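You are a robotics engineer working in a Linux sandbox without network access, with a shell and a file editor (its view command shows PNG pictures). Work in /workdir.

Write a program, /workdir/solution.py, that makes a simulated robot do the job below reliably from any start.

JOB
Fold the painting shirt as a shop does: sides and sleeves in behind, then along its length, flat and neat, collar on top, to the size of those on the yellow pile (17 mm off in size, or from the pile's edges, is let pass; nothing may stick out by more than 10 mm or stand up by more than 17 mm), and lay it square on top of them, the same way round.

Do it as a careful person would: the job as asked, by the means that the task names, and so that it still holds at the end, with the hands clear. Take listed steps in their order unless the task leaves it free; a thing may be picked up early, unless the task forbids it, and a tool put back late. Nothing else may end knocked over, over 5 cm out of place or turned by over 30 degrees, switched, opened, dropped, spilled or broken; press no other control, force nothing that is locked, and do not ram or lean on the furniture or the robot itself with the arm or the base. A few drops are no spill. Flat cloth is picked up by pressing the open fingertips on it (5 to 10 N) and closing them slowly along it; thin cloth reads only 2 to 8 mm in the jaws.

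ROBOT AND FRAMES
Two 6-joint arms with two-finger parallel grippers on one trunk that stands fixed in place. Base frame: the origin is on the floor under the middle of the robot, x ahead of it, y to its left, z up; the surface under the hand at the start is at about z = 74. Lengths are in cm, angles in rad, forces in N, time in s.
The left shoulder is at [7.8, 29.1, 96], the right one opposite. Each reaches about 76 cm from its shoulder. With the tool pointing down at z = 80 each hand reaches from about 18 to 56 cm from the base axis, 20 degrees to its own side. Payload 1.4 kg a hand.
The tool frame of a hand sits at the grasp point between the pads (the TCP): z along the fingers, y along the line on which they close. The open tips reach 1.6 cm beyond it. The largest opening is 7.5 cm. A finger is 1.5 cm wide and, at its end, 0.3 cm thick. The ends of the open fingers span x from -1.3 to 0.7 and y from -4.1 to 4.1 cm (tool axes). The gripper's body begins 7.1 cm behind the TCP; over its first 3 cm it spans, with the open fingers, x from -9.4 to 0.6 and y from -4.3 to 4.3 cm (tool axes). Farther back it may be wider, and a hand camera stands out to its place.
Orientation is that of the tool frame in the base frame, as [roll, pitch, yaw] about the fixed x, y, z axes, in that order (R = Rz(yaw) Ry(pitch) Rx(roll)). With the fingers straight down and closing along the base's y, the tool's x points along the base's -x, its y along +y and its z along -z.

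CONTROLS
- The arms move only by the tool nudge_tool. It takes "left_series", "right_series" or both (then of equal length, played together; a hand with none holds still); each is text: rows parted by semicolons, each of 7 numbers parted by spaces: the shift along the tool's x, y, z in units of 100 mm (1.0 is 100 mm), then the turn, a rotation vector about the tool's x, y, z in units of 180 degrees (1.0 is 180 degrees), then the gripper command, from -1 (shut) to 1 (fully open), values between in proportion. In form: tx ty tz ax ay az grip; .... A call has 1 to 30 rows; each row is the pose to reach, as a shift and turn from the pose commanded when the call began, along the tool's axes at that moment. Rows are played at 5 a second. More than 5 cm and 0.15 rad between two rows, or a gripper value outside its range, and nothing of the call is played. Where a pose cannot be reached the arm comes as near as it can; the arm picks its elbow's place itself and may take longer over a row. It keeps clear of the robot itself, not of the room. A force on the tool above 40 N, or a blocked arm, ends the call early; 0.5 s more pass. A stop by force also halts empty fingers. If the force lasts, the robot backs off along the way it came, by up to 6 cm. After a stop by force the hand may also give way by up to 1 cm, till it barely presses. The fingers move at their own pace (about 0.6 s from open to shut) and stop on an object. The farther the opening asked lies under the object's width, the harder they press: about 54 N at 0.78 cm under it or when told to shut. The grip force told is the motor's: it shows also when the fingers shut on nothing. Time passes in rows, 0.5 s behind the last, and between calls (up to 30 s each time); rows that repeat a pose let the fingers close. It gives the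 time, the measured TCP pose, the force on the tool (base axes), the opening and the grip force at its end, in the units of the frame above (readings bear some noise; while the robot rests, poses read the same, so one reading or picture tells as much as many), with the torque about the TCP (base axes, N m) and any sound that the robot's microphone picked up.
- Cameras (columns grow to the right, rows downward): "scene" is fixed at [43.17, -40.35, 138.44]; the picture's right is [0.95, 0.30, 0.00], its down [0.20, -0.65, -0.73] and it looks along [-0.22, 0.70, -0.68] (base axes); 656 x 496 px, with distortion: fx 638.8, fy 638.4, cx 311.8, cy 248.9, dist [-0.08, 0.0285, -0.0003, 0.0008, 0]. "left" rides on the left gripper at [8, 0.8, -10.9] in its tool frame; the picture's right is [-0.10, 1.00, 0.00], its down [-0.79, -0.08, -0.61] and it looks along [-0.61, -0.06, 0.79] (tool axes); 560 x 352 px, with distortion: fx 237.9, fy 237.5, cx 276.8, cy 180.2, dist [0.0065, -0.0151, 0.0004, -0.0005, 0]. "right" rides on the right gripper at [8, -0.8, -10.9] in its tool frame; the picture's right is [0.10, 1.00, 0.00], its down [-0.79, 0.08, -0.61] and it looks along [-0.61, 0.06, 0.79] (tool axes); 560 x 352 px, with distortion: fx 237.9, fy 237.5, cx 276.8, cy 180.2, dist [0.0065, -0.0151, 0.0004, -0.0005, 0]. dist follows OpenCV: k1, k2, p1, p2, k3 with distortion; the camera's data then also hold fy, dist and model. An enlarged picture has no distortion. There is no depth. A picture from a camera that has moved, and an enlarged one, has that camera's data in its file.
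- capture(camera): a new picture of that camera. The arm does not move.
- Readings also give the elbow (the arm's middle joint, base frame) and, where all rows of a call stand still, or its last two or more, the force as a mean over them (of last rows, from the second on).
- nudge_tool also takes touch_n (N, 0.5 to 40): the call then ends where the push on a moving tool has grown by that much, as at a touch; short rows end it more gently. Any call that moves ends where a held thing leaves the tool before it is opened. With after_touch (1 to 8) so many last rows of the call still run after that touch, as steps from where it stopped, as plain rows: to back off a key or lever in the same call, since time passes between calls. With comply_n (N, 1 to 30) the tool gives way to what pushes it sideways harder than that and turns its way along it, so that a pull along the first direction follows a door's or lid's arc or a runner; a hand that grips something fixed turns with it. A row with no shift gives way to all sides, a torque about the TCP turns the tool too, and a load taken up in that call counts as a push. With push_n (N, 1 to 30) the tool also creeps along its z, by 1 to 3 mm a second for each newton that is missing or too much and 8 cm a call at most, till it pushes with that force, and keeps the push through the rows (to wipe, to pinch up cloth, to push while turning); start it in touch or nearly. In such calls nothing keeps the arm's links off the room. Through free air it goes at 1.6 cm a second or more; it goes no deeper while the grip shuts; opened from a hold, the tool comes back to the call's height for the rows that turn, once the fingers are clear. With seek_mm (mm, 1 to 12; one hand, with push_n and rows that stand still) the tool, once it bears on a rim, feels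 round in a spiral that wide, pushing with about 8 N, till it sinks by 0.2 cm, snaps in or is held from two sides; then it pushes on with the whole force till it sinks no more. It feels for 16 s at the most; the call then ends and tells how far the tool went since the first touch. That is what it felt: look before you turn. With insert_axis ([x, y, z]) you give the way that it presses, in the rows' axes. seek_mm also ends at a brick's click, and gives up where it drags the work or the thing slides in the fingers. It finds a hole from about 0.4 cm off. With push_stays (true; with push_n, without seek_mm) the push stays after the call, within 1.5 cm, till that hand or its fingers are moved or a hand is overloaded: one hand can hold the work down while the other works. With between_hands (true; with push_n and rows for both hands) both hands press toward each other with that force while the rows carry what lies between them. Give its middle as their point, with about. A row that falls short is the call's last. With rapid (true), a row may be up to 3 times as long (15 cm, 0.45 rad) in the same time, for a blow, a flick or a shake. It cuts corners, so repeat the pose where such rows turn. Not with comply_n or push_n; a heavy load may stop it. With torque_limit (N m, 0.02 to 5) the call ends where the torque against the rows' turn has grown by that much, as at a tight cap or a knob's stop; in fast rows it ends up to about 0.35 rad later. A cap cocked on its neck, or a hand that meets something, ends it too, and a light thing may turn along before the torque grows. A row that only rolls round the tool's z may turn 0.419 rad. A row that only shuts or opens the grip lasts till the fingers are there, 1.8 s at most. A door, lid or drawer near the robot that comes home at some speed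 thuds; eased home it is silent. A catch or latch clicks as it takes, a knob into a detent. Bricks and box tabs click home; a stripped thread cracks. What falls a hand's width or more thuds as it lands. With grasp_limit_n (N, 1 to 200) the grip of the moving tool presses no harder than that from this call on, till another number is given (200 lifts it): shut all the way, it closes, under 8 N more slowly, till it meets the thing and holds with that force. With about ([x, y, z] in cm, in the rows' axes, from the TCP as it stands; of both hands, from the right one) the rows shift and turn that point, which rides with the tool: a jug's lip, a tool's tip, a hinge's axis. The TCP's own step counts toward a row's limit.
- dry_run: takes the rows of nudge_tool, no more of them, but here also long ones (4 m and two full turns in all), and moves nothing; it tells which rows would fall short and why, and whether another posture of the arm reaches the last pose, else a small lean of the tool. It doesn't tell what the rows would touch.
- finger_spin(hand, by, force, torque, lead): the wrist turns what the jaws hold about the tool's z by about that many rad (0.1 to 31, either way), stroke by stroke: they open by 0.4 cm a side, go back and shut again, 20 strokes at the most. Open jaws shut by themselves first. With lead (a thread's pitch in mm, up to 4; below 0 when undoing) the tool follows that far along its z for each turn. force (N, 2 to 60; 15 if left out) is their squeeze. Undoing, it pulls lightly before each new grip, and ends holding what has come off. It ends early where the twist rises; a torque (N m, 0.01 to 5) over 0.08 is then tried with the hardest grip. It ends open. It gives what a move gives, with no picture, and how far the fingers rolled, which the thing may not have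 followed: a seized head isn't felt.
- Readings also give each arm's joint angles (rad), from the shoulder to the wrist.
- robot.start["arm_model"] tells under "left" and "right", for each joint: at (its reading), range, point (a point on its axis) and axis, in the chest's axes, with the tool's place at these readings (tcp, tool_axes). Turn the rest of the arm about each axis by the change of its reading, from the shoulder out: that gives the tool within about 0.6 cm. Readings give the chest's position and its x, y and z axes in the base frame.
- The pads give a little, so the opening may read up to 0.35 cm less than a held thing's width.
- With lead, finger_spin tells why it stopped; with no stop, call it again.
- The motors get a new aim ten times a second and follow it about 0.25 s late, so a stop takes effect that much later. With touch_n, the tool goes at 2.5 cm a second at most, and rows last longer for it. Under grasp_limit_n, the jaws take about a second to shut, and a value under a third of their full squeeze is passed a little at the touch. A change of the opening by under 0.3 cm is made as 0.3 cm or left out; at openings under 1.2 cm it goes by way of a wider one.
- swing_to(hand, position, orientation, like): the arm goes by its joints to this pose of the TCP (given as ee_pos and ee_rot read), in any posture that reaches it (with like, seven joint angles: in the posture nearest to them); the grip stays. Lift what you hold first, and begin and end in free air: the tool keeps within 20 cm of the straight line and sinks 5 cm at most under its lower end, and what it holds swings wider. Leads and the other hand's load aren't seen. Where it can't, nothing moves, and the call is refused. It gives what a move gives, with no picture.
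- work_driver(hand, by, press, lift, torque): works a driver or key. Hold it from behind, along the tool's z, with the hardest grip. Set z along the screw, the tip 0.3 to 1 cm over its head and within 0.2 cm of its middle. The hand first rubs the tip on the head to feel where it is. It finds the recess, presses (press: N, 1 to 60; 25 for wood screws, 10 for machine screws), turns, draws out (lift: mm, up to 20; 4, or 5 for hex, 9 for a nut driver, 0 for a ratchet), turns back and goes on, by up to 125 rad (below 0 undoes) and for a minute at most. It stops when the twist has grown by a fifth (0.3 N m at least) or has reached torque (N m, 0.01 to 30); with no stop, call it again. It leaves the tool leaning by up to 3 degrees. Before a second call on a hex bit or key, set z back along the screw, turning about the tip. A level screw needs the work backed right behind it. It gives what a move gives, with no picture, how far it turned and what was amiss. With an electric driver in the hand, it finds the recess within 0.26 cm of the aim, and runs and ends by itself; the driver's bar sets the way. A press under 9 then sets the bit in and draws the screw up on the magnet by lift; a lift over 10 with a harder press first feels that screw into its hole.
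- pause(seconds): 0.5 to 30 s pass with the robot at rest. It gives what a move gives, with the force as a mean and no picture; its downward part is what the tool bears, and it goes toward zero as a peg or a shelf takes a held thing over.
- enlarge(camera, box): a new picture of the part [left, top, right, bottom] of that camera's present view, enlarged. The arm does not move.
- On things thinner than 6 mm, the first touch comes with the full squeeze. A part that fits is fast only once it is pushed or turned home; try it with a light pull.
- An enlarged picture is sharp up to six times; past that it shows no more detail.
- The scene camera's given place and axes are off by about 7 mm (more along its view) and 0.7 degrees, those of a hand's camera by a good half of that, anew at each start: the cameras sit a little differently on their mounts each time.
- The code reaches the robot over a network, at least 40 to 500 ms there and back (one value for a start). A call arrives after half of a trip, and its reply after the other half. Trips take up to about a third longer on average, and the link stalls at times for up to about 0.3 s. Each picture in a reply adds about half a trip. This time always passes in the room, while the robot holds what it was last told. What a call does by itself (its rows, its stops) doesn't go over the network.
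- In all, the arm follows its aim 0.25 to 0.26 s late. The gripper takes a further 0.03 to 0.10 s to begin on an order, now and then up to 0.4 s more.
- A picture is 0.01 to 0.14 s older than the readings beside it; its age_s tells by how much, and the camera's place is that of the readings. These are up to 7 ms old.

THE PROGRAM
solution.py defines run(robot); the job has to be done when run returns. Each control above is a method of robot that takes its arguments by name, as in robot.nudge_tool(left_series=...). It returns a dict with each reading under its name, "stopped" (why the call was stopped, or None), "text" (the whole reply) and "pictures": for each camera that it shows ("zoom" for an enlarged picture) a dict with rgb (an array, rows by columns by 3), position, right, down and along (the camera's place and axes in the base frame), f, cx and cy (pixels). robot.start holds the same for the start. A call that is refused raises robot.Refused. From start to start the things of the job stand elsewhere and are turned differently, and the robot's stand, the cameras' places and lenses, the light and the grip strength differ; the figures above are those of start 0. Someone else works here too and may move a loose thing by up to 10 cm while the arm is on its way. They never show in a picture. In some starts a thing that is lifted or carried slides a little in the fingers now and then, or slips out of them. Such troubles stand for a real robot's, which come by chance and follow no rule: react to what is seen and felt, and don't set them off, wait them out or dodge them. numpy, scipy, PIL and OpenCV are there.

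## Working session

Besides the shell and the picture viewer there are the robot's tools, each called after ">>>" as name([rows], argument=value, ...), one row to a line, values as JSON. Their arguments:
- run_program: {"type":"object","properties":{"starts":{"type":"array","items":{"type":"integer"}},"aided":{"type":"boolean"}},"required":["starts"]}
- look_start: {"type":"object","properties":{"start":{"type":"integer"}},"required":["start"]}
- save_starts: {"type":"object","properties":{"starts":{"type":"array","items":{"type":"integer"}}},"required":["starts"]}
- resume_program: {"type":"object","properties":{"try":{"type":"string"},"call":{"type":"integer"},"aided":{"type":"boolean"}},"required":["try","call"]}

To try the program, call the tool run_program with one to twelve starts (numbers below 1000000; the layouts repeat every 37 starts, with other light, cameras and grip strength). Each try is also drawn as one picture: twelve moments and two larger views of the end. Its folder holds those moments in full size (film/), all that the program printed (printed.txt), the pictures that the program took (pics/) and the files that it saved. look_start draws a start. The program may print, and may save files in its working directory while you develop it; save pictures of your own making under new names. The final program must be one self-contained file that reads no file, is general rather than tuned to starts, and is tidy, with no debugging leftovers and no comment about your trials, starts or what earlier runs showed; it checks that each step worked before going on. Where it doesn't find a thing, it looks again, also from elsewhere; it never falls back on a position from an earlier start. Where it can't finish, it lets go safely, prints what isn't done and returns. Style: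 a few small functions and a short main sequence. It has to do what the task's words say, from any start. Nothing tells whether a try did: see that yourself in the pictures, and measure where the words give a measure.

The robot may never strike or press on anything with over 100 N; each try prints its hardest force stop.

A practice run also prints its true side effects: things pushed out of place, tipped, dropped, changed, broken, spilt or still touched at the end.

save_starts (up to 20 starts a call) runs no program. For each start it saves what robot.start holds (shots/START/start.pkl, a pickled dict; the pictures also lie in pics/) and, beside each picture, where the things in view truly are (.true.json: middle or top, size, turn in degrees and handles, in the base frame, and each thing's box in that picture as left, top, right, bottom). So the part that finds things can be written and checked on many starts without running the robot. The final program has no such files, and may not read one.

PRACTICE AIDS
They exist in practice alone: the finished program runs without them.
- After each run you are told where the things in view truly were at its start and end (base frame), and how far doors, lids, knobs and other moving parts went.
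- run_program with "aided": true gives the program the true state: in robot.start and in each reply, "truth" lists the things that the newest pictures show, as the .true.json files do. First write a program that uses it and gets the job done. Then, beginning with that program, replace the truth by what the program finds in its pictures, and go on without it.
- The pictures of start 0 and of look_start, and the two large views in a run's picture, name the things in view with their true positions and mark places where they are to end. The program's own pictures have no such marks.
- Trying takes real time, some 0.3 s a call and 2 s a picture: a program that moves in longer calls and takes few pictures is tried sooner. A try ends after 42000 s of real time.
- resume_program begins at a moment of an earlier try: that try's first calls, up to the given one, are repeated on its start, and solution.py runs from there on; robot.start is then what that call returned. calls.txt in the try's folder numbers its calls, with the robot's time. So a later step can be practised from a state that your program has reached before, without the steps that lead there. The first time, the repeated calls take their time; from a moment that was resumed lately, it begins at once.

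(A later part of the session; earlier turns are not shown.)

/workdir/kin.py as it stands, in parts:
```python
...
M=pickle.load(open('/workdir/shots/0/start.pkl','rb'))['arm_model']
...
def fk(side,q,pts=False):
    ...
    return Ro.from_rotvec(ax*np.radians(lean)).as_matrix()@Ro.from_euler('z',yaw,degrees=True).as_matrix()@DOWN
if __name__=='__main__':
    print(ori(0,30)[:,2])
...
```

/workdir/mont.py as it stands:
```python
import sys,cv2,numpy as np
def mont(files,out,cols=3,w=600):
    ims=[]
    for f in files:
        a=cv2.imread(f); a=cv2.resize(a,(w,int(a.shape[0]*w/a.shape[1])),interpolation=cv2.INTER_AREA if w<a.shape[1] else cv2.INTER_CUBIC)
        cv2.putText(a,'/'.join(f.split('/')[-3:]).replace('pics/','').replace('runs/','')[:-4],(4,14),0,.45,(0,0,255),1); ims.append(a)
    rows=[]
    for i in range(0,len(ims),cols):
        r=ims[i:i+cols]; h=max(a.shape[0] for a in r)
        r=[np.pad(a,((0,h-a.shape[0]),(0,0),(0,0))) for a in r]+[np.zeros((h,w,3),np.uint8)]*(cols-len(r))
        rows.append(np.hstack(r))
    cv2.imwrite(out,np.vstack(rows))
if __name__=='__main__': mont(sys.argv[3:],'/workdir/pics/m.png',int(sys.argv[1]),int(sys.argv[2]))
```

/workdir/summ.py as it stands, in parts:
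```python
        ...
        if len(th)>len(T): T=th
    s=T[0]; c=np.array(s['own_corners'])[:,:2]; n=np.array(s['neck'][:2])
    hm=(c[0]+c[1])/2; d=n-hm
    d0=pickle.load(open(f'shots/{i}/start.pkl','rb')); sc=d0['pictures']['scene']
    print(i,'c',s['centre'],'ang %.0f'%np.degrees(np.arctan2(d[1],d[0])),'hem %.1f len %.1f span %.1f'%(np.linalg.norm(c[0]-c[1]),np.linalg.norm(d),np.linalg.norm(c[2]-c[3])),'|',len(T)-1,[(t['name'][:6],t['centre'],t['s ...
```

View /workdir/pics/m.png

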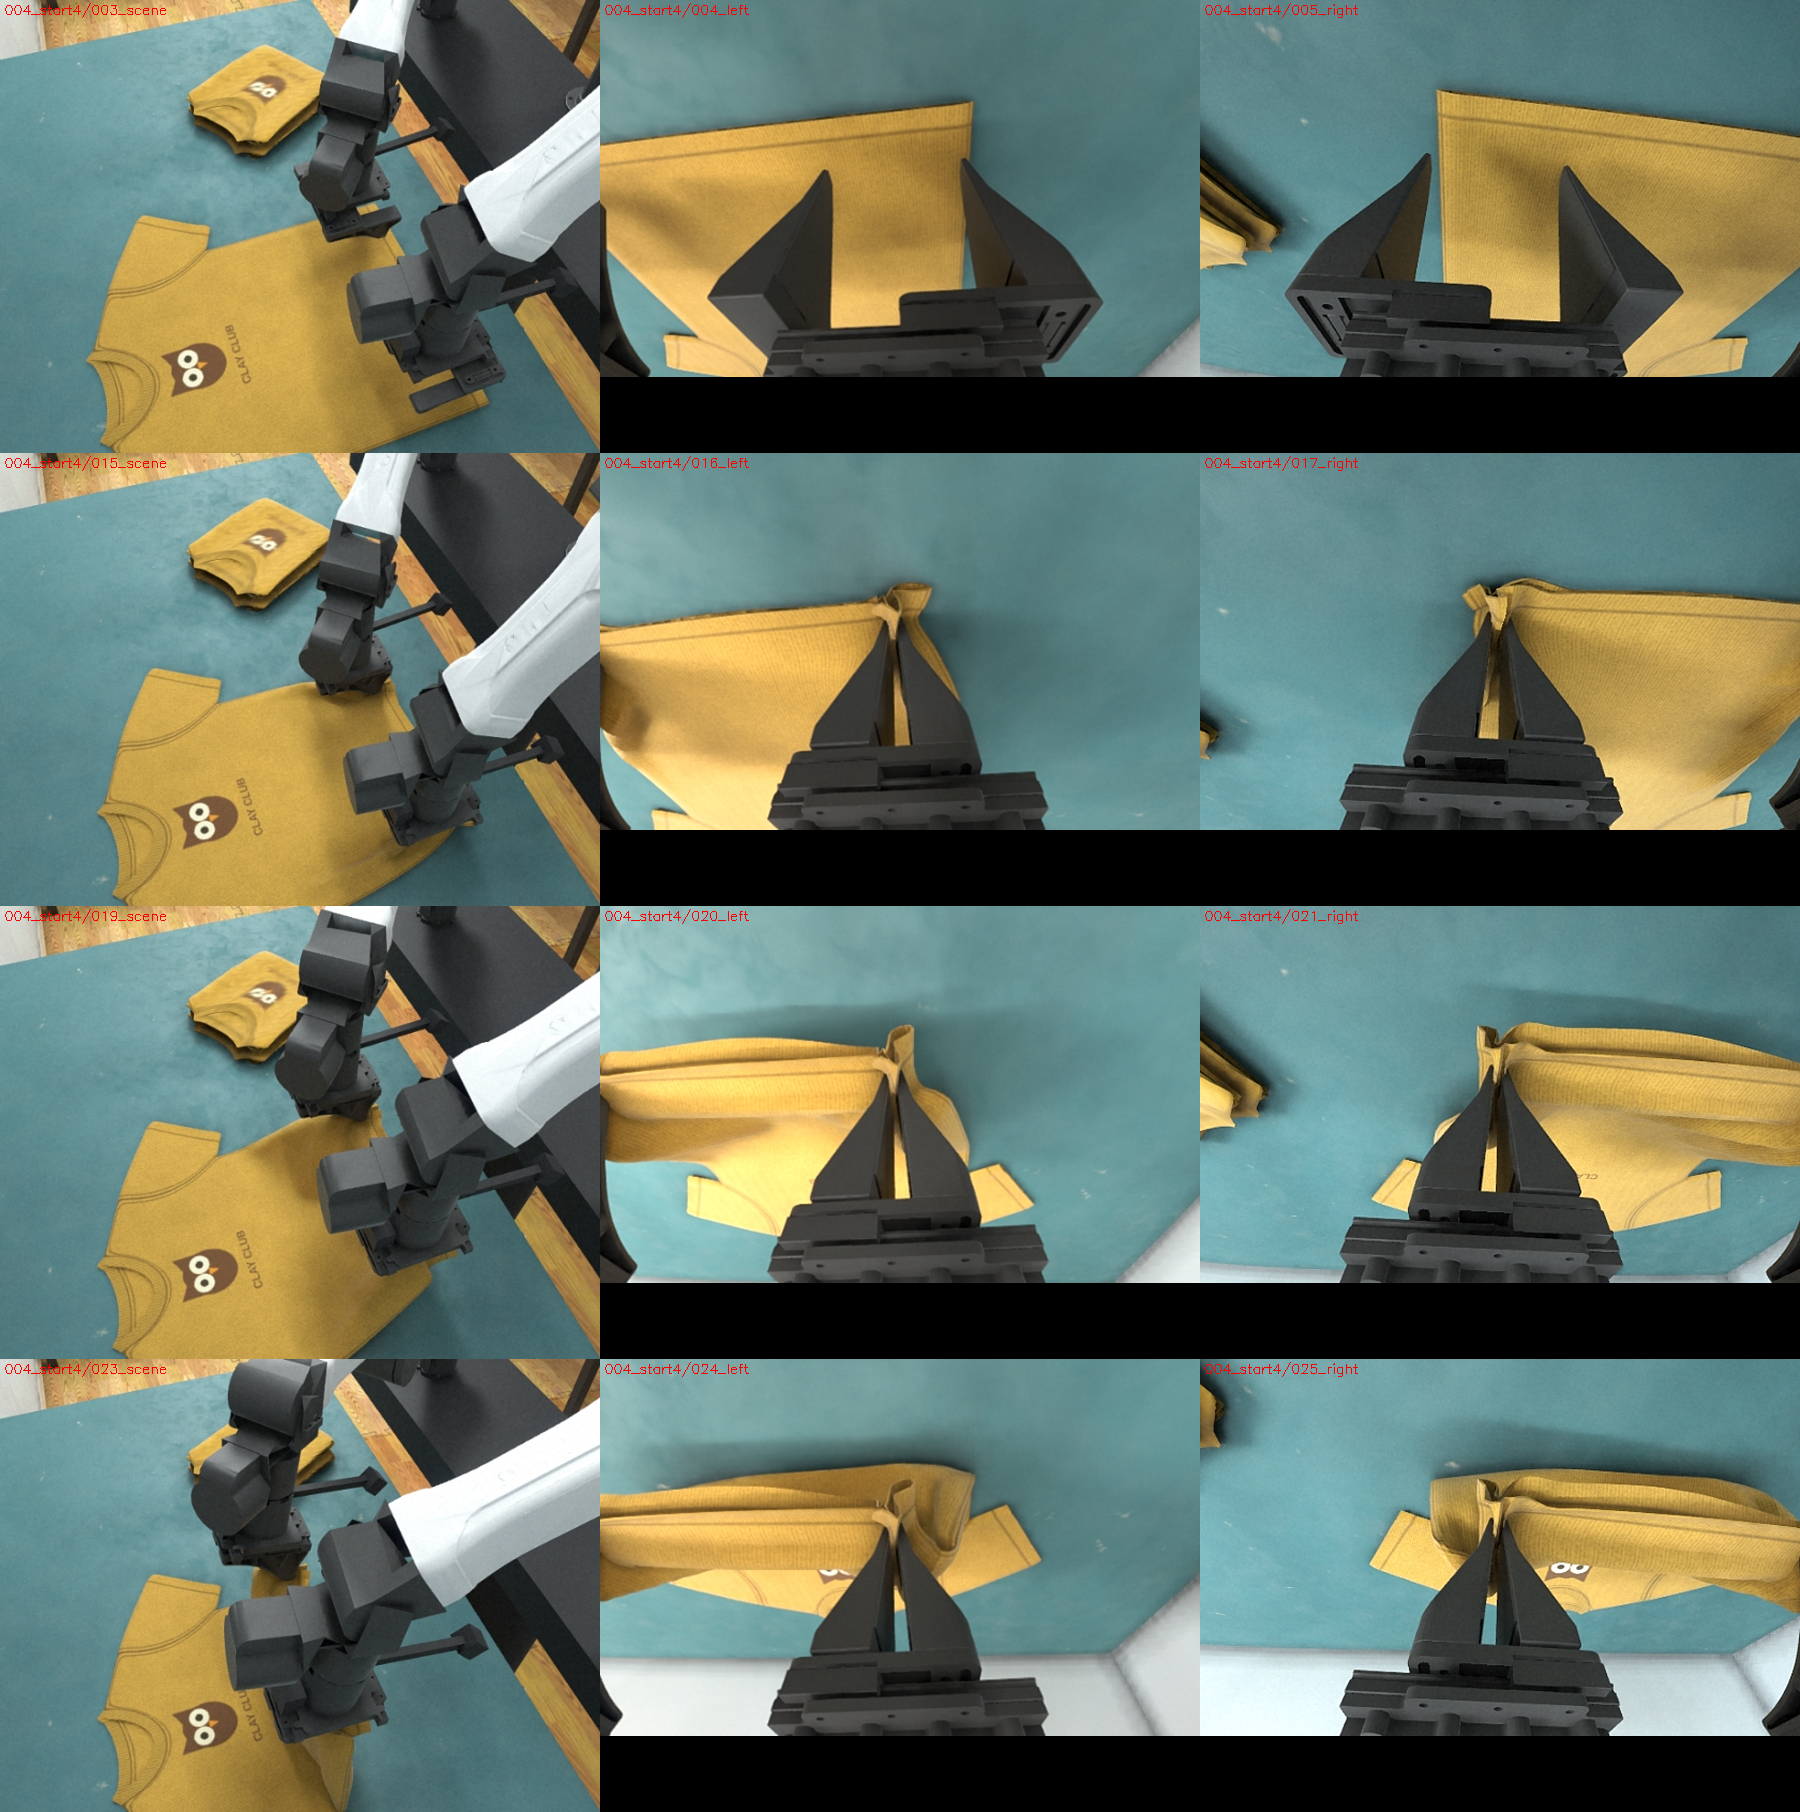

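```bash
cd /workdir; which gcc g++ cc clang; python3 -c "import numba" ; python3 -c "import matplotlib; print('mpl')"; cat > mkviews.py <<'E'
from kin import *
rng=np.random.default_rng(0)
CAM={'left':(np.array([8,.8,-10.9]),np.array([[-.10,1,0],[-.79,-.08,-.61],[-.61,-.06,.79]]).T),'right':(np.array([8,-.8,-10.9]),np.array([[.10,1,0],[-.79,.08,-.61],[-.61,.06,.79]]).T)}
def view(side,eye,tgt,j6,pix=(0,-.35)):
    m=M[side]; idx=[0,1,3,4,5,6]; rg=np.array(m['range'])[idx]; q0=np.array(m['at']); q0[6]=j6
    d=np.array([*pix,1.]); d/=np.linalg.norm(d)
    def f(x):
        q=q0.copy(); q[idx]=x; p,R=fk(side,q); c=p+R@CAM[side][0]; w=tgt-c; w/=np.linalg.norm(w)
        return np.r_[c-eye,100*(R@CAM[side][1]@d-w),3*(x[5]-j6)]
    s=least_squares(f,np.clip(q0[idx],rg[:,0]+.1,rg[:,1]-.1),bounds=(rg[:,0]+.05,rg[:,1]-.05))
    q=q0.copy(); q[idx]=s.x; return q,np.linalg.norm(s.fun)
if __name__=='__main__':
  V={}
  for side,sg in (('left',1),('right',-1)):
    V[side]=[]
    while len(V[side])<16:
        eye=np.array([rng.uniform(20,55),sg*rng.uniform(-8,35),rng.uniform(95,130)])
        q,e=view(side,eye,np.array([44,5,74.]),rng.uniform(-1.9,1.9))
        p,R=fk(side,q)
        if e<2 and p[2]>86 and sg*p[1]>-8 and p[0]>24: V[side].append((p.round(2).tolist(),Ro.from_matrix(R).as_euler('xyz').round(4).tolist(),q.round(3).tolist())); print(side,eye.round(),V[side][-1])
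    V[side].sort(key=lambda v:v[2][6])
  open('solution.py','w').write('V='+repr(V)+'''
import pickle,numpy as np
def run(robot):
    out=[]
    def park(h):
        s=1 if h=='left' else -1
        return robot.swing_to(hand=h,position=[26,s*38,99],orientation=[3.14159,0,3.14159])
    park('left'); park('right')
    out.append(('scene',None,robot.capture(camera='scene')['pictures']['scene']))
    for h in V:
        for p,o,q in V[h]:
            try: r=robot.swing_to(hand=h,position=p,orientation=o,like=q)
            except robot.Refused as e: print('refused',e); continue
            r['cmd']=(p,o,q); c=robot.capture(camera=h)
            out.append((h,r,c['pictures'][h]))
        print(r['text'])
        park(h)
    pickle.dump((robot.start,out),open('cal.pkl','wb'))
''')
E
python3 mkviews.py | head -20
```

```text
left [ 39.  32. 124.] ([36.99, 23.46, 113.31], [2.7153, 0.0096, 0.9087], [0.242, -0.104, 0.0, 1.37, 1.486, 1.393, -1.954])
left [ 25.  23. 113.] ([29.01, 14.27, 103.97], [2.6679, 0.0778, 1.5727], [0.888, -0.194, 0.0, 1.843, 1.126, 1.887, -0.721])
left [ 34.  30. 103.] ([39.78, 24.88, 92.11], [-2.399, -0.6692, -2.4991], [-0.285, 0.617, 0.0, 1.668, 1.176, 0.654, 0.468])
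left [ 23.  28. 123.] ([25.66, 19.13, 112.51], [2.6116, -0.0291, 1.3159], [0.915, -0.378, 0.0, 1.65, 1.451, 1.907, -0.99])
left [ 36.  26. 103.] ([35.29, 16.46, 93.71], [2.5108, -0.0106, 0.8907], [0.525, -0.33, 0.0, 2.459, 0.386, 1.488, -1.702])
left [34.  1. 98.] ([42.7, 2.68, 87.87], [2.987, 0.0868, -3.0452], [0.638, 1.051, 0.0, 0.645, 1.486, 1.743, 0.745])
left [ 30.  21. 102.] ([35.71, 18.7, 89.69], [-2.6892, -0.8251, -1.6961], [-0.142, 0.11, 0.0, 2.542, 0.106, 0.718, 1.68])
left [ 33.  -3. 117.] ([37.24, 2.9, 105.68], [-2.9726, -0.073, -1.8578], [0.607, 0.371, 0.0, 1.102, 1.486, 1.555, 1.899])
left [ 35.  33. 112.] ([38.75, 22.25, 104.46], [-3.0647, 0.3229, 2.0537], [0.184, 0.26, 0.0, 1.254, 1.486, 1.27, -0.895])
left [ 47.  13. 114.] ([46.23, 14.79, 99.8], [3.0647, -0.5372, -1.624], [0.072, 0.636, 0.0, 1.098, 1.486, 1.034, 1.546])
left [ 35.  24. 120.] ([36.3, 22.61, 106.5], [-3.0777, -0.7396, -1.3196], [-0.242, -0.055, 0.0, 1.835, 1.267, 0.834, 1.642])
left [ 24.  23. 127.] ([26.68, 22.59, 113.91], [-3.0423, -0.7773, -1.0172], [-0.354, -0.58, 0.0, 1.915, 1.486, 0.844, 1.933])
left [ 37.   2. 123.] ([38.6, 7.5, 109.5], [-3.0015, -0.2771, -1.5976], [0.422, 0.245, 0.0, 1.17, 1.486, 1.373, 2.009])
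left [ 29.  15. 110.] ([34.68, 15.98, 98.09], [-2.7315, -0.5382, -1.7819], [0.053, -0.174, 0.0, 2.234, 0.696, 1.016, 1.638])
left [ 39.  18. 125.] ([36.81, 12.23, 112.14], [2.853, -0.2327, 0.7491], [0.736, 0.098, 0.0, 1.244, 1.486, 1.768, -1.721])
left [35. 28. 95.] ([40.64, 16.91, 89.84], [-2.7832, 0.4461, 2.4647], [0.186, 0.354, 0.0, 1.77, 0.795, 1.047, -0.513])
right [ 23. -20. 105.] ([32.12, -15.47, 95.94], [2.3159, -0.2617, 2.6362], [0.014, -0.042, 0.0, 2.246, 0.625, 0.76, 0.77])
right [ 33. -10. 112.] ([37.38, -9.65, 99.21], [2.8268, -0.6653, 1.7837], [0.214, 0.024, 0.0, 2.052, 0.672, 0.944, 1.811])
right [ 47.  -5. 104.] ([47.87, -4.59, 90.94], [3.1286, -0.6579, 1.9963], [0.266, 1.028, 0.0, 0.818, 1.402, 0.92, 1.38])
right [ 51. -14. 107.] ([47.9, -11.28, 94.11], [-2.7128, -0.7542, 1.1355], [0.083, 0.694, 0.0, 1.39, 1.138, 0.727, 1.881])
which: no gcc in (/usr/local/sbin:/usr/local/bin:/usr/sbin:/usr/bin:/sbin:/bin)
which: no g++ in (/usr/local/sbin:/usr/local/bin:/usr/sbin:/usr/bin:/sbin:/bin)
which: no cc in (/usr/local/sbin:/usr/local/bin:/usr/sbin:/usr/bin:/sbin:/bin)
which: no clang in (/usr/local/sbin:/usr/local/bin:/usr/sbin:/usr/bin:/sbin:/bin)
Traceback (most recent call last):
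  File "<string>", line 1, in <module>
    import numba
ModuleNotFoundError: No module named 'numba'
Traceback (most recent call last):
  File "<string>", line 1, in <module>
    import matplotlib; print('mpl')
    ^^^^^^^^^^^^^^^^^
ModuleNotFoundError: No module named 'matplotlib'
```

>>> run_program(starts=[10,20,25,31], aided=true)

```text
start 10: the program ran to its end; ended at 59 s after 69 calls; force stops 0; side effects: none; picture: runs/005_start10/film.png
truly, at the start (base frame, cm): painting shirt middle [43.8, 2.5, 74.2], its own corners (two of the hem, then the upper outer ends) [[22.2, 21.2, 74.2], [19.3, -12.0, 74.2], [53.0, -23.6, 74.3], [57.4, 26.7, 74.3]], the middle of its top edge [64.0, 0.8, 74.2], 100% lying open; folded painting shirt middle [37.6, -37.9, 77.1], turned -73.0 degrees; folded painting shirt middle [38.6, -36.8, 75.0], turned -76.0 degrees
truly, at the end (base frame, cm): painting shirt middle [43.8, 2.5, 74.2], its own corners (two of the hem, then the upper outer ends) [[22.2, 21.2, 74.2], [19.3, -12.0, 74.2], [53.0, -23.6, 74.3], [57.4, 26.7, 74.3]], the middle of its top edge [64.0, 0.8, 74.2], 100% lying open; folded painting shirt middle [37.6, -37.9, 77.1], turned -73.0 degrees; folded painting shirt middle [38.6, -36.8, 75.0], turned -76.0 degrees
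t: 28.7
left_ee_pos: [38.51, 7.08, 109.83]
left_ee_rot: [-2.998, -0.304, -1.614]
left_ft_force: [-4.6, 2.4, -4.1]
left_wrist_torque: [-0.1, -0.03, -0.07]
left_grip_width: 7.5
left_finger_force: 0.1
left_joint angles: [0.421, 0.243, 0.0, 1.171, 1.477, 1.346, 2.0]
left_elbow: [13.59, 26.59, 121.62]
right_ee_pos: [26.09, -38.08, 98.98]
right_ee_rot: [-3.138, 0.002, 3.133]
right_ft_force: [2.0, -0.7, 1.0]
right_wrist_torque: [-0.03, -0.02, -0.03]
right_grip_width: 7.5
right_finger_force: 0.2
right_joint angles: [-0.318, -0.056, 0.0, 1.841, 1.353, 1.573, -0.309]
right_elbow: [6.5, -30.19, 122.41]
chest position: [0.0, 0.01, 96.0]
chest axes: [[1.0, -0.0001, 0.0], [0.0001, 1.0, 0.0], [0.0, 0.0, 1.0]]
t: 57.2
left_ee_pos: [26.04, 37.89, 99.0]
left_ee_rot: [-3.136, -0.002, -3.131]
left_ft_force: [2.7, 1.3, 1.6]
left_wrist_torque: [-0.04, 0.01, 0.03]
left_grip_width: 7.5
left_finger_force: 0.2
left_joint angles: [-0.316, -0.054, 0.0, 1.84, 1.36, 1.566, -0.305]
left_elbow: [6.5, 30.19, 122.39]
right_ee_pos: [48.07, -11.18, 94.47]
right_ee_rot: [-2.732, -0.782, 1.155]
right_ft_force: [-7.2, 0.3, -1.0]
right_wrist_torque: [0.12, -0.11, 0.06]
right_grip_width: 7.5
right_finger_force: 0.1
right_joint angles: [0.082, 0.693, 0.0, 1.389, 1.124, 0.71, 1.868]
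right_elbow: [24.82, -28.51, 116.31]
chest position: [0.0, 0.02, 96.0]
chest axes: [[1.0, 0.0001, 0.0], [-0.0001, 1.0, 0.0], [0.0, 0.0, 1.0]]

start 20: the program ran to its end; ended at 55 s after 69 calls; force stops 0; side effects: none; picture: runs/005_start20/film.png
truly, at the start (base frame, cm): painting shirt middle [42.2, 13.9, 74.2], its own corners (two of the hem, then the upper outer ends) [[20.3, 32.2, 74.2], [17.9, -1.0, 74.2], [51.8, -12.1, 74.3], [55.5, 38.2, 74.3]], the middle of its top edge [62.4, 12.4, 74.2], 100% lying open; folded painting shirt middle [36.1, -37.0, 77.1], turned -87.0 degrees; folded painting shirt middle [37.2, -36.4, 75.0], turned -90.0 degrees
truly, at the end (base frame, cm): painting shirt middle [42.2, 13.9, 74.2], its own corners (two of the hem, then the upper outer ends) [[20.3, 32.2, 74.2], [17.9, -1.0, 74.2], [51.8, -12.1, 74.3], [55.5, 38.2, 74.3]], the middle of its top edge [62.4, 12.4, 74.2], 100% lying open; folded painting shirt middle [36.1, -37.0, 77.1], turned -87.0 degrees; folded painting shirt middle [37.2, -36.4, 75.0], turned -90.0 degrees
t: 26.8
left_ee_pos: [38.44, 7.22, 109.77]
left_ee_rot: [-3.004, -0.306, -1.609]
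left_ft_force: [-4.1, 1.9, -4.4]
left_wrist_torque: [-0.06, -0.03, -0.08]
left_grip_width: 7.49
left_finger_force: 0.0
left_joint angles: [0.417, 0.239, 0.0, 1.176, 1.478, 1.342, 2.0]
left_elbow: [13.61, 26.61, 121.59]
right_ee_pos: [26.05, -38.12, 98.94]
right_ee_rot: [-3.136, 0.003, 3.136]
right_ft_force: [3.7, -1.3, 0.7]
right_wrist_torque: [-0.03, 0.0, -0.02]
right_grip_width: 7.49
right_finger_force: 0.2
right_joint angles: [-0.318, -0.059, 0.0, 1.845, 1.351, 1.576, -0.312]
right_elbow: [6.4, -30.1, 122.4]
chest position: [0.0, -0.02, 96.0]
chest axes: [[1.0, -0.0001, 0.0], [0.0001, 1.0, 0.0], [0.0, 0.0, 1.0]]
t: 53.5
left_ee_pos: [25.97, 37.91, 99.04]
left_ee_rot: [-3.135, 0.0, -3.133]
left_ft_force: [3.9, 0.0, 2.4]
left_wrist_torque: [-0.06, -0.02, 0.05]
left_grip_width: 7.49
left_finger_force: 0.0
left_joint angles: [-0.319, -0.058, 0.0, 1.841, 1.36, 1.566, -0.311]
left_elbow: [6.48, 30.1, 122.41]
right_ee_pos: [48.14, -11.12, 94.5]
right_ee_rot: [-2.735, -0.78, 1.15]
right_ft_force: [-6.9, 0.3, 0.2]
right_wrist_torque: [0.1, -0.06, -0.01]
right_grip_width: 7.49
right_finger_force: 0.1
right_joint angles: [0.082, 0.684, 0.0, 1.4, 1.112, 0.712, 1.88]
right_elbow: [24.59, -28.51, 116.4]
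chest position: [0.0, -0.01, 96.0]
chest axes: [[1.0, 0.0001, 0.0], [-0.0001, 1.0, 0.0], [0.0, 0.0, 1.0]]

start 25: the program ran to its end; ended at 59 s after 69 calls; force stops 0; side effects: none; picture: runs/005_start25/film.png
truly, at the start (base frame, cm): painting shirt middle [43.1, 6.0, 74.2], its own corners (two of the hem, then the upper outer ends) [[17.0, 17.6, 74.2], [23.8, -15.0, 74.2], [59.5, -16.3, 74.3], [49.2, 33.1, 74.3]], the middle of its top edge [63.0, 10.2, 74.2], 100% lying open; folded painting shirt middle [35.4, -41.6, 77.1], turned -77.0 degrees; folded painting shirt middle [36.5, -40.4, 75.0], turned -80.0 degrees
truly, at the end (base frame, cm): painting shirt middle [43.1, 6.0, 74.2], its own corners (two of the hem, then the upper outer ends) [[17.0, 17.6, 74.2], [23.8, -15.0, 74.2], [59.5, -16.3, 74.3], [49.2, 33.1, 74.3]], the middle of its top edge [63.0, 10.2, 74.2], 100% lying open; folded painting shirt middle [35.4, -41.6, 77.1], turned -77.0 degrees; folded painting shirt middle [36.5, -40.4, 75.0], turned -80.0 degrees
t: 28.4
left_ee_pos: [38.73, 7.04, 109.93]
left_ee_rot: [-2.99, -0.309, -1.616]
left_ft_force: [-5.0, 2.4, -3.4]
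left_wrist_torque: [-0.08, -0.04, -0.08]
left_grip_width: 7.5
left_finger_force: 0.0
left_joint angles: [0.419, 0.246, 0.0, 1.168, 1.47, 1.344, 1.998]
left_elbow: [13.72, 26.61, 121.6]
right_ee_pos: [25.94, -38.04, 98.95]
right_ee_rot: [-3.14, -0.003, 3.138]
right_ft_force: [1.8, 0.1, 0.6]
right_wrist_torque: [-0.01, 0.03, -0.02]
right_grip_width: 7.5
right_finger_force: 0.3
right_joint angles: [-0.318, -0.058, 0.0, 1.845, 1.358, 1.574, -0.314]
right_elbow: [6.39, -30.2, 122.42]
chest position: [-0.01, -0.02, 96.0]
chest axes: [[1.0, -0.0001, 0.0], [0.0001, 1.0, 0.0], [0.0, 0.0, 1.0]]
t: 56.6
left_ee_pos: [26.02, 37.85, 98.97]
left_ee_rot: [-3.135, 0.0, -3.133]
left_ft_force: [0.5, 0.3, 1.1]
left_wrist_torque: [-0.05, -0.01, 0.05]
left_grip_width: 7.5
left_finger_force: 0.0
left_joint angles: [-0.318, -0.056, 0.0, 1.843, 1.358, 1.564, -0.309]
left_elbow: [6.5, 30.19, 122.4]
right_ee_pos: [48.07, -11.16, 94.44]
right_ee_rot: [-2.73, -0.782, 1.15]
right_ft_force: [-6.6, 0.4, 0.3]
right_wrist_torque: [0.08, -0.04, 0.01]
right_grip_width: 7.5
right_finger_force: 0.1
right_joint angles: [0.082, 0.689, 0.0, 1.395, 1.119, 0.709, 1.873]
right_elbow: [24.7, -28.51, 116.39]
chest position: [-0.01, -0.01, 96.0]
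chest axes: [[1.0, 0.0001, 0.0], [-0.0001, 1.0, 0.0], [0.0, 0.0, 1.0]]

start 31: the program ran to its end; ended at 53 s after 69 calls; force stops 0; side effects: none; picture: runs/005_start31/film.png
truly, at the start (base frame, cm): painting shirt middle [46.0, 4.4, 74.2], its own corners (two of the hem, then the upper outer ends) [[21.5, 19.0, 74.2], [24.4, -14.2, 74.2], [59.6, -19.8, 74.3], [55.3, 30.5, 74.3]], the middle of its top edge [66.2, 6.1, 74.2], 100% lying open; folded painting shirt middle [37.5, -32.8, 77.1], turned -84.0 degrees; folded painting shirt middle [38.7, -32.0, 75.0], turned -87.0 degrees
truly, at the end (base frame, cm): painting shirt middle [46.0, 4.4, 74.2], its own corners (two of the hem, then the upper outer ends) [[21.5, 19.0, 74.2], [24.4, -14.2, 74.2], [59.6, -19.8, 74.3], [55.3, 30.5, 74.3]], the middle of its top edge [66.2, 6.1, 74.2], 100% lying open; folded painting shirt middle [37.5, -32.8, 77.1], turned -84.0 degrees; folded painting shirt middle [38.7, -32.0, 75.0], turned -87.0 degrees
t: 25.8
left_ee_pos: [38.56, 7.05, 109.81]
left_ee_rot: [-2.995, -0.307, -1.615]
left_ft_force: [-4.8, 0.7, -3.9]
left_wrist_torque: [-0.09, -0.04, -0.04]
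left_grip_width: 7.5
left_finger_force: 0.2
left_joint angles: [0.421, 0.241, 0.0, 1.178, 1.468, 1.344, 2.0]
left_elbow: [13.6, 26.59, 121.61]
right_ee_pos: [26.06, -38.09, 98.95]
right_ee_rot: [-3.136, 0.0, 3.133]
right_ft_force: [4.1, -0.7, 1.5]
right_wrist_torque: [-0.05, -0.03, -0.06]
right_grip_width: 7.5
right_finger_force: 0.1
right_joint angles: [-0.318, -0.056, 0.0, 1.841, 1.354, 1.576, -0.309]
right_elbow: [6.51, -30.19, 122.39]
chest position: [-0.02, -0.02, 96.02]
chest axes: [[1.0, -0.0001, 0.0], [0.0001, 1.0, 0.0], [0.0, 0.0, 1.0]]
t: 51.1
left_ee_pos: [26.01, 37.88, 98.97]
left_ee_rot: [-3.134, 0.0, -3.138]
left_ft_force: [3.7, 1.5, 2.4]
left_wrist_torque: [-0.02, 0.0, 0.03]
left_grip_width: 7.5
left_finger_force: 0.0
left_joint angles: [-0.318, -0.058, 0.0, 1.841, 1.358, 1.564, -0.312]
left_elbow: [6.5, 30.2, 122.41]
right_ee_pos: [48.1, -11.17, 94.48]
right_ee_rot: [-2.731, -0.784, 1.153]
right_ft_force: [-7.0, 1.3, -1.1]
right_wrist_torque: [0.11, -0.1, 0.06]
right_grip_width: 7.5
right_finger_force: 0.0
right_joint angles: [0.08, 0.689, 0.0, 1.393, 1.119, 0.709, 1.871]
right_elbow: [24.79, -28.52, 116.41]
chest position: [-0.02, -0.01, 96.02]
chest axes: [[1.0, 0.0001, 0.0], [-0.0001, 1.0, 0.0], [0.0, 0.0, 1.0]]
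```

```bash
ls /workdir/runs
```

```text
002_start1
004_start4
005_start10
005_start20
005_start25
005_start31
```

```bash
cd /workdir; ls -la --time-style=full-iso runs/005*/cal.pkl; python3 mont.py 6 320 $(ls runs/005_start20/pics/*.png | tail -33)
```

```text
-rw-r--r-- 1 agent agent 22158890 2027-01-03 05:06:01.894826867 +0000 runs/005_start10/cal.pkl
-rw-r--r-- 1 agent agent 22161039 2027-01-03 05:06:00.298826809 +0000 runs/005_start20/cal.pkl
-rw-r--r-- 1 agent agent 22158788 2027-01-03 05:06:01.602826856 +0000 runs/005_start25/cal.pkl
-rw-r--r-- 1 agent agent 22161048 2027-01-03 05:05:58.442826741 +0000 runs/005_start31/cal.pkl
```

View /workdir/pics/m.png

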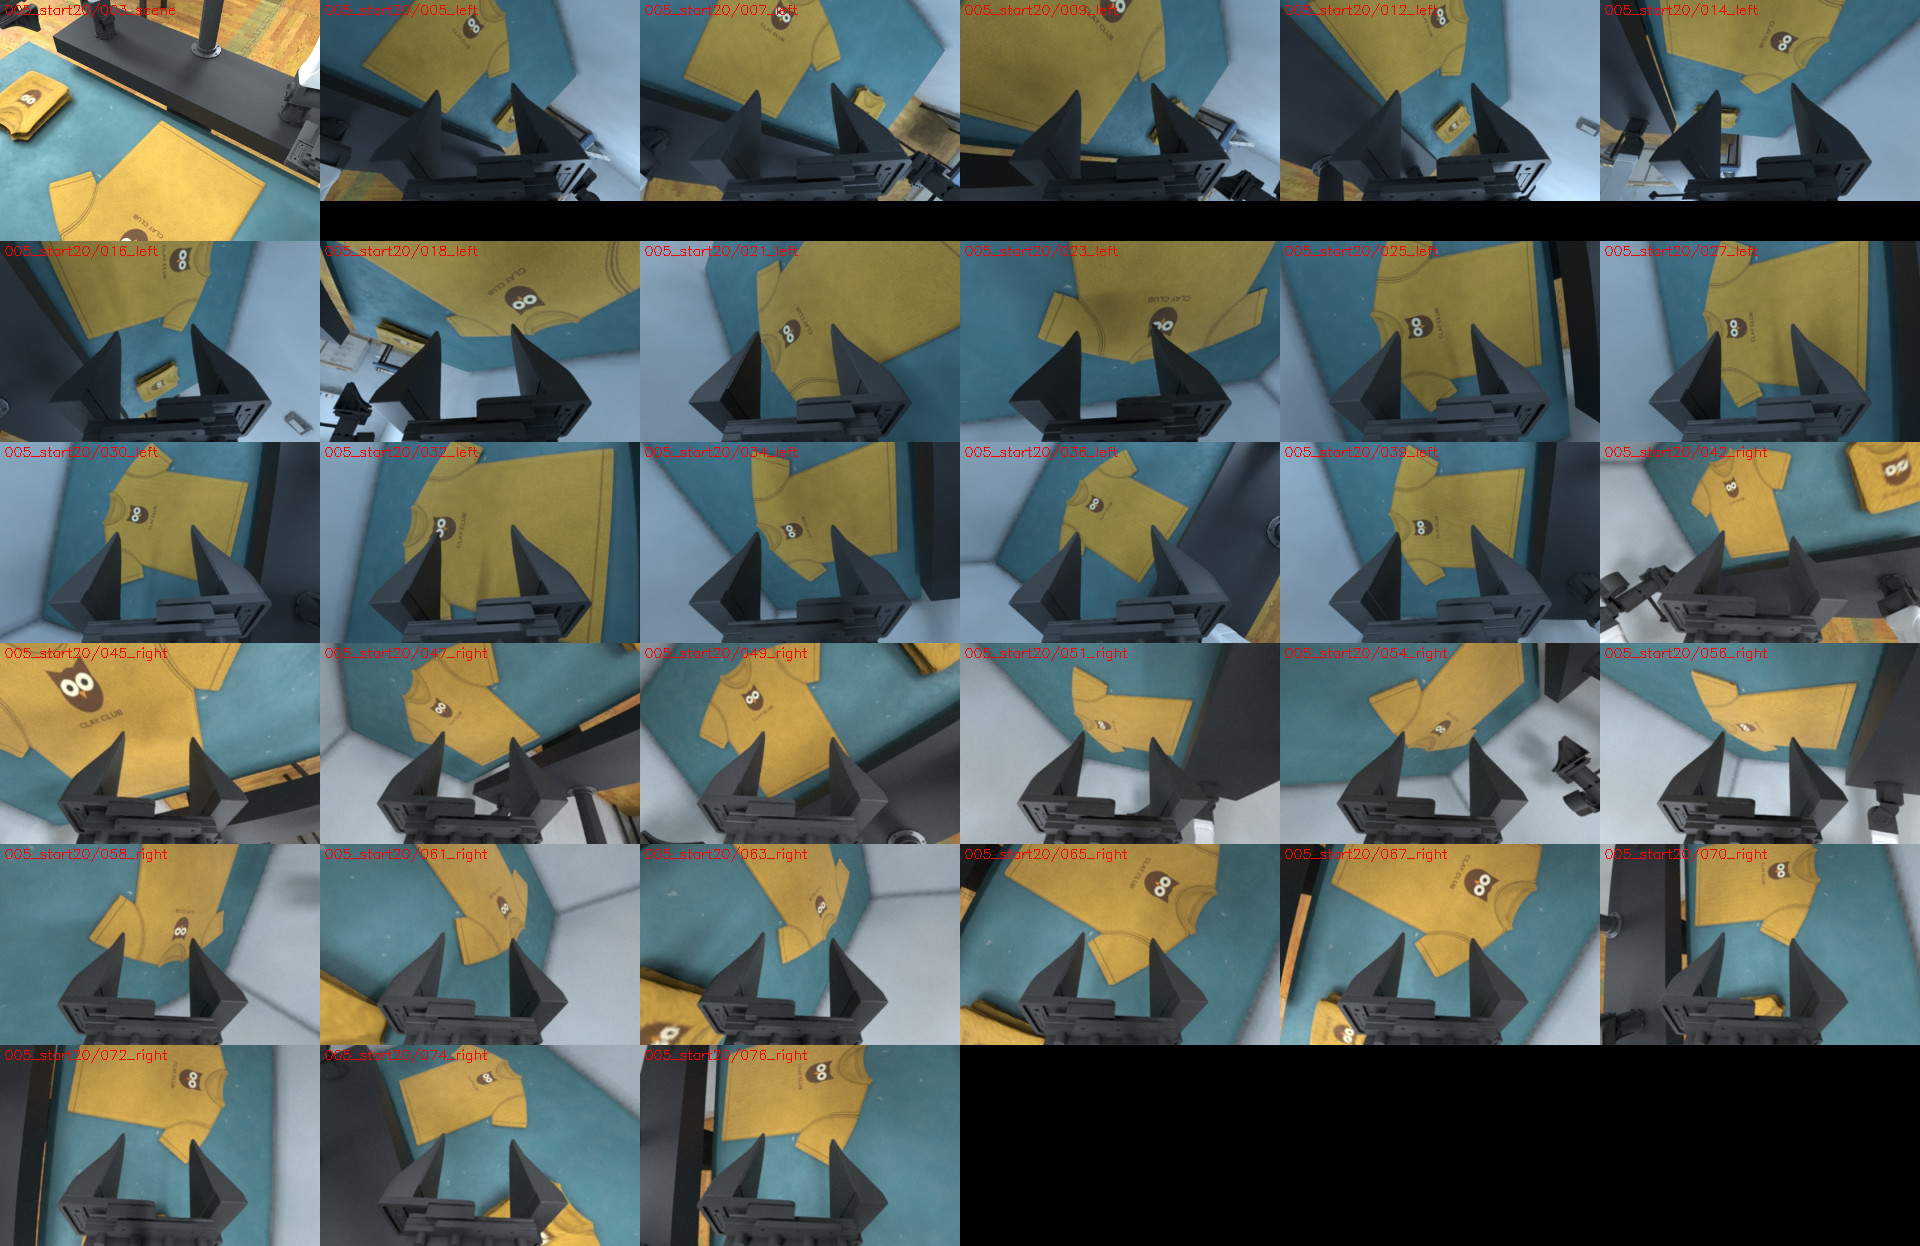

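```bash
cd /workdir; cat > vis.py <<'E'
import numpy as np,cv2,pickle,json
from scipy import ndimage as ndi
from scipy.spatial.transform import Rotation as Ro
from scipy.optimize import least_squares
def K(p): return np.array([[p['f'],0,p['cx']],[0,p.get('fy',p['f']),p['cy']],[0,0,1.]]),np.array(p.get('dist',np.zeros(5)),float)
def pose(p): return np.array(p['position'],float),Ro.from_matrix(np.array([p['right'],p['down'],p['along']]).T).as_matrix()
def proj(p,X,cam=None):
    c,R=cam or pose(p); Y=(X-c)@R; k,d=K(p); x=Y[...,0]/Y[...,2]; y=Y[...,1]/Y[...,2]; r=x*x+y*y; g=1+d[0]*r+d[1]*r*r
    u=x*g+2*d[2]*x*y+d[3]*(r+2*x*x); v=y*g+d[2]*(r+2*y*y)+2*d[3]*x*y
    o=np.stack([k[0,0]*u+k[0,2],k[1,1]*v+k[1,2]],-1); o[(Y[...,2]<=0)|(r>2.5)]=-100; return o
def rays(p,uv):
    k,d=K(p); n=cv2.undistortPoints(np.array(uv,float).reshape(-1,1,2),k,d)[:,0]; return np.c_[n,np.ones(len(n))]
def hit(r,cam,z):
    c,R=cam; w=r@R.T; return c+w*((z-c[2])/w[:,2])[:,None]
def frame(s):
    c=np.array(s['own_corners']); hm=(c[0]+c[1])/2; v=c[3]-c[2]+c[0]-c[1]; v[2]=0; v/=np.linalg.norm(v); return hm,np.array([v[1],-v[0],0]),v
def edges(rgb):
    f=cv2.GaussianBlur(rgb.astype(np.float32),(0,0),.8); r,g,b=f[...,0],f[...,1],f[...,2]
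    s=(r-b)/(r+b+10); yel=(s>.2)&(g>1.3*b); teal=(r<.8*g)&(r<.8*b)&(g>35)
    m=(s>.1)&ndi.binary_dilation(yel,iterations=2); m=ndi.binary_fill_holes(ndi.binary_opening(m,iterations=2))
    e=m&~ndi.binary_erosion(m,border_value=1); v,u=np.nonzero(e)
    G=cv2.GaussianBlur(m.astype(np.float32),(0,0),2); gy,gx=np.gradient(G); n=-np.c_[gx[v,u],gy[v,u]]; n/=np.linalg.norm(n,axis=1,keepdims=True)+1e-9
    P=np.c_[u,v].astype(float); ok=np.ones(len(P),bool)
    for d in (4,6): 
        Q=P+d*n; ok&=ndi.map_coordinates(teal.astype(np.uint8),[Q[:,1],Q[:,0]],order=0)>0
    P,n=P[ok],n[ok]; t=np.arange(-3,3.01,.5); Q=P[:,None]+t[None,:,None]*n[:,None]
    pr=ndi.map_coordinates(r-b,[Q[...,1],Q[...,0]],order=1,mode='nearest'); a=np.clip((pr-pr[:,-1:])/(pr[:,:1]-pr[:,-1:]+1e-6),0,1)
    return P+(a.sum(1)*.5-3.25)[:,None]*n
E
cat > t1.py <<'E'
from vis import *
ims=[]
for i in (4,1,0):
    d=pickle.load(open(f'shots/{i}/start.pkl','rb')); p=d['pictures']['scene']; s=json.load(open(f'shots/{i}/pics/000_scene.true.json'))['things'][0]
    o,u,v=frame(s); a,b=np.meshgrid(np.arange(48,-3,-.1),np.arange(28,-28,-.1),indexing='ij')
    uv=proj(p,o+a[...,None]*u+b[...,None]*v).astype(np.float32); im=cv2.remap(p['rgb'][...,::-1].copy(),uv[...,0],uv[...,1],cv2.INTER_CUBIC)
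    E=hit(rays(p,edges(p['rgb'])),pose(p),74.3)-o
    for x,y in zip(E@u,E@v): cv2.circle(im,(int(round((28-y)*10)),int(round((48-x)*10))),0,(0,0,255))
    for x in range(0,48,5): im[(48-x)*10,::4]=255
    for y in range(-25,28,5): im[::4,(28-y)*10]=255
    ims.append(im); print([( round((np.array(c)-o)@u,2),round((np.array(c)-o)@v,2)) for c in s['own_corners']+[s['neck']]])
cv2.imwrite('pics/m.png',np.hstack(ims))
E
python3 t1.py
```

```text
[(np.float64(-0.01), np.float64(16.65)), (np.float64(0.01), np.float64(-16.65)), (np.float64(34.64), np.float64(-25.26)), (np.float64(34.67), np.float64(25.25)), (np.float64(43.46), np.float64(-0.03))]
[(np.float64(-0.01), np.float64(16.62)), (np.float64(0.01), np.float64(-16.62)), (np.float64(34.58), np.float64(-25.24)), (np.float64(34.61), np.float64(25.23)), (np.float64(43.45), np.float64(0.03))]
[(np.float64(-0.01), np.float64(16.66)), (np.float64(0.01), np.float64(-16.66)), (np.float64(34.66), np.float64(-25.28)), (np.float64(34.67), np.float64(25.22)), (np.float64(43.47), np.float64(-0.0))]
```

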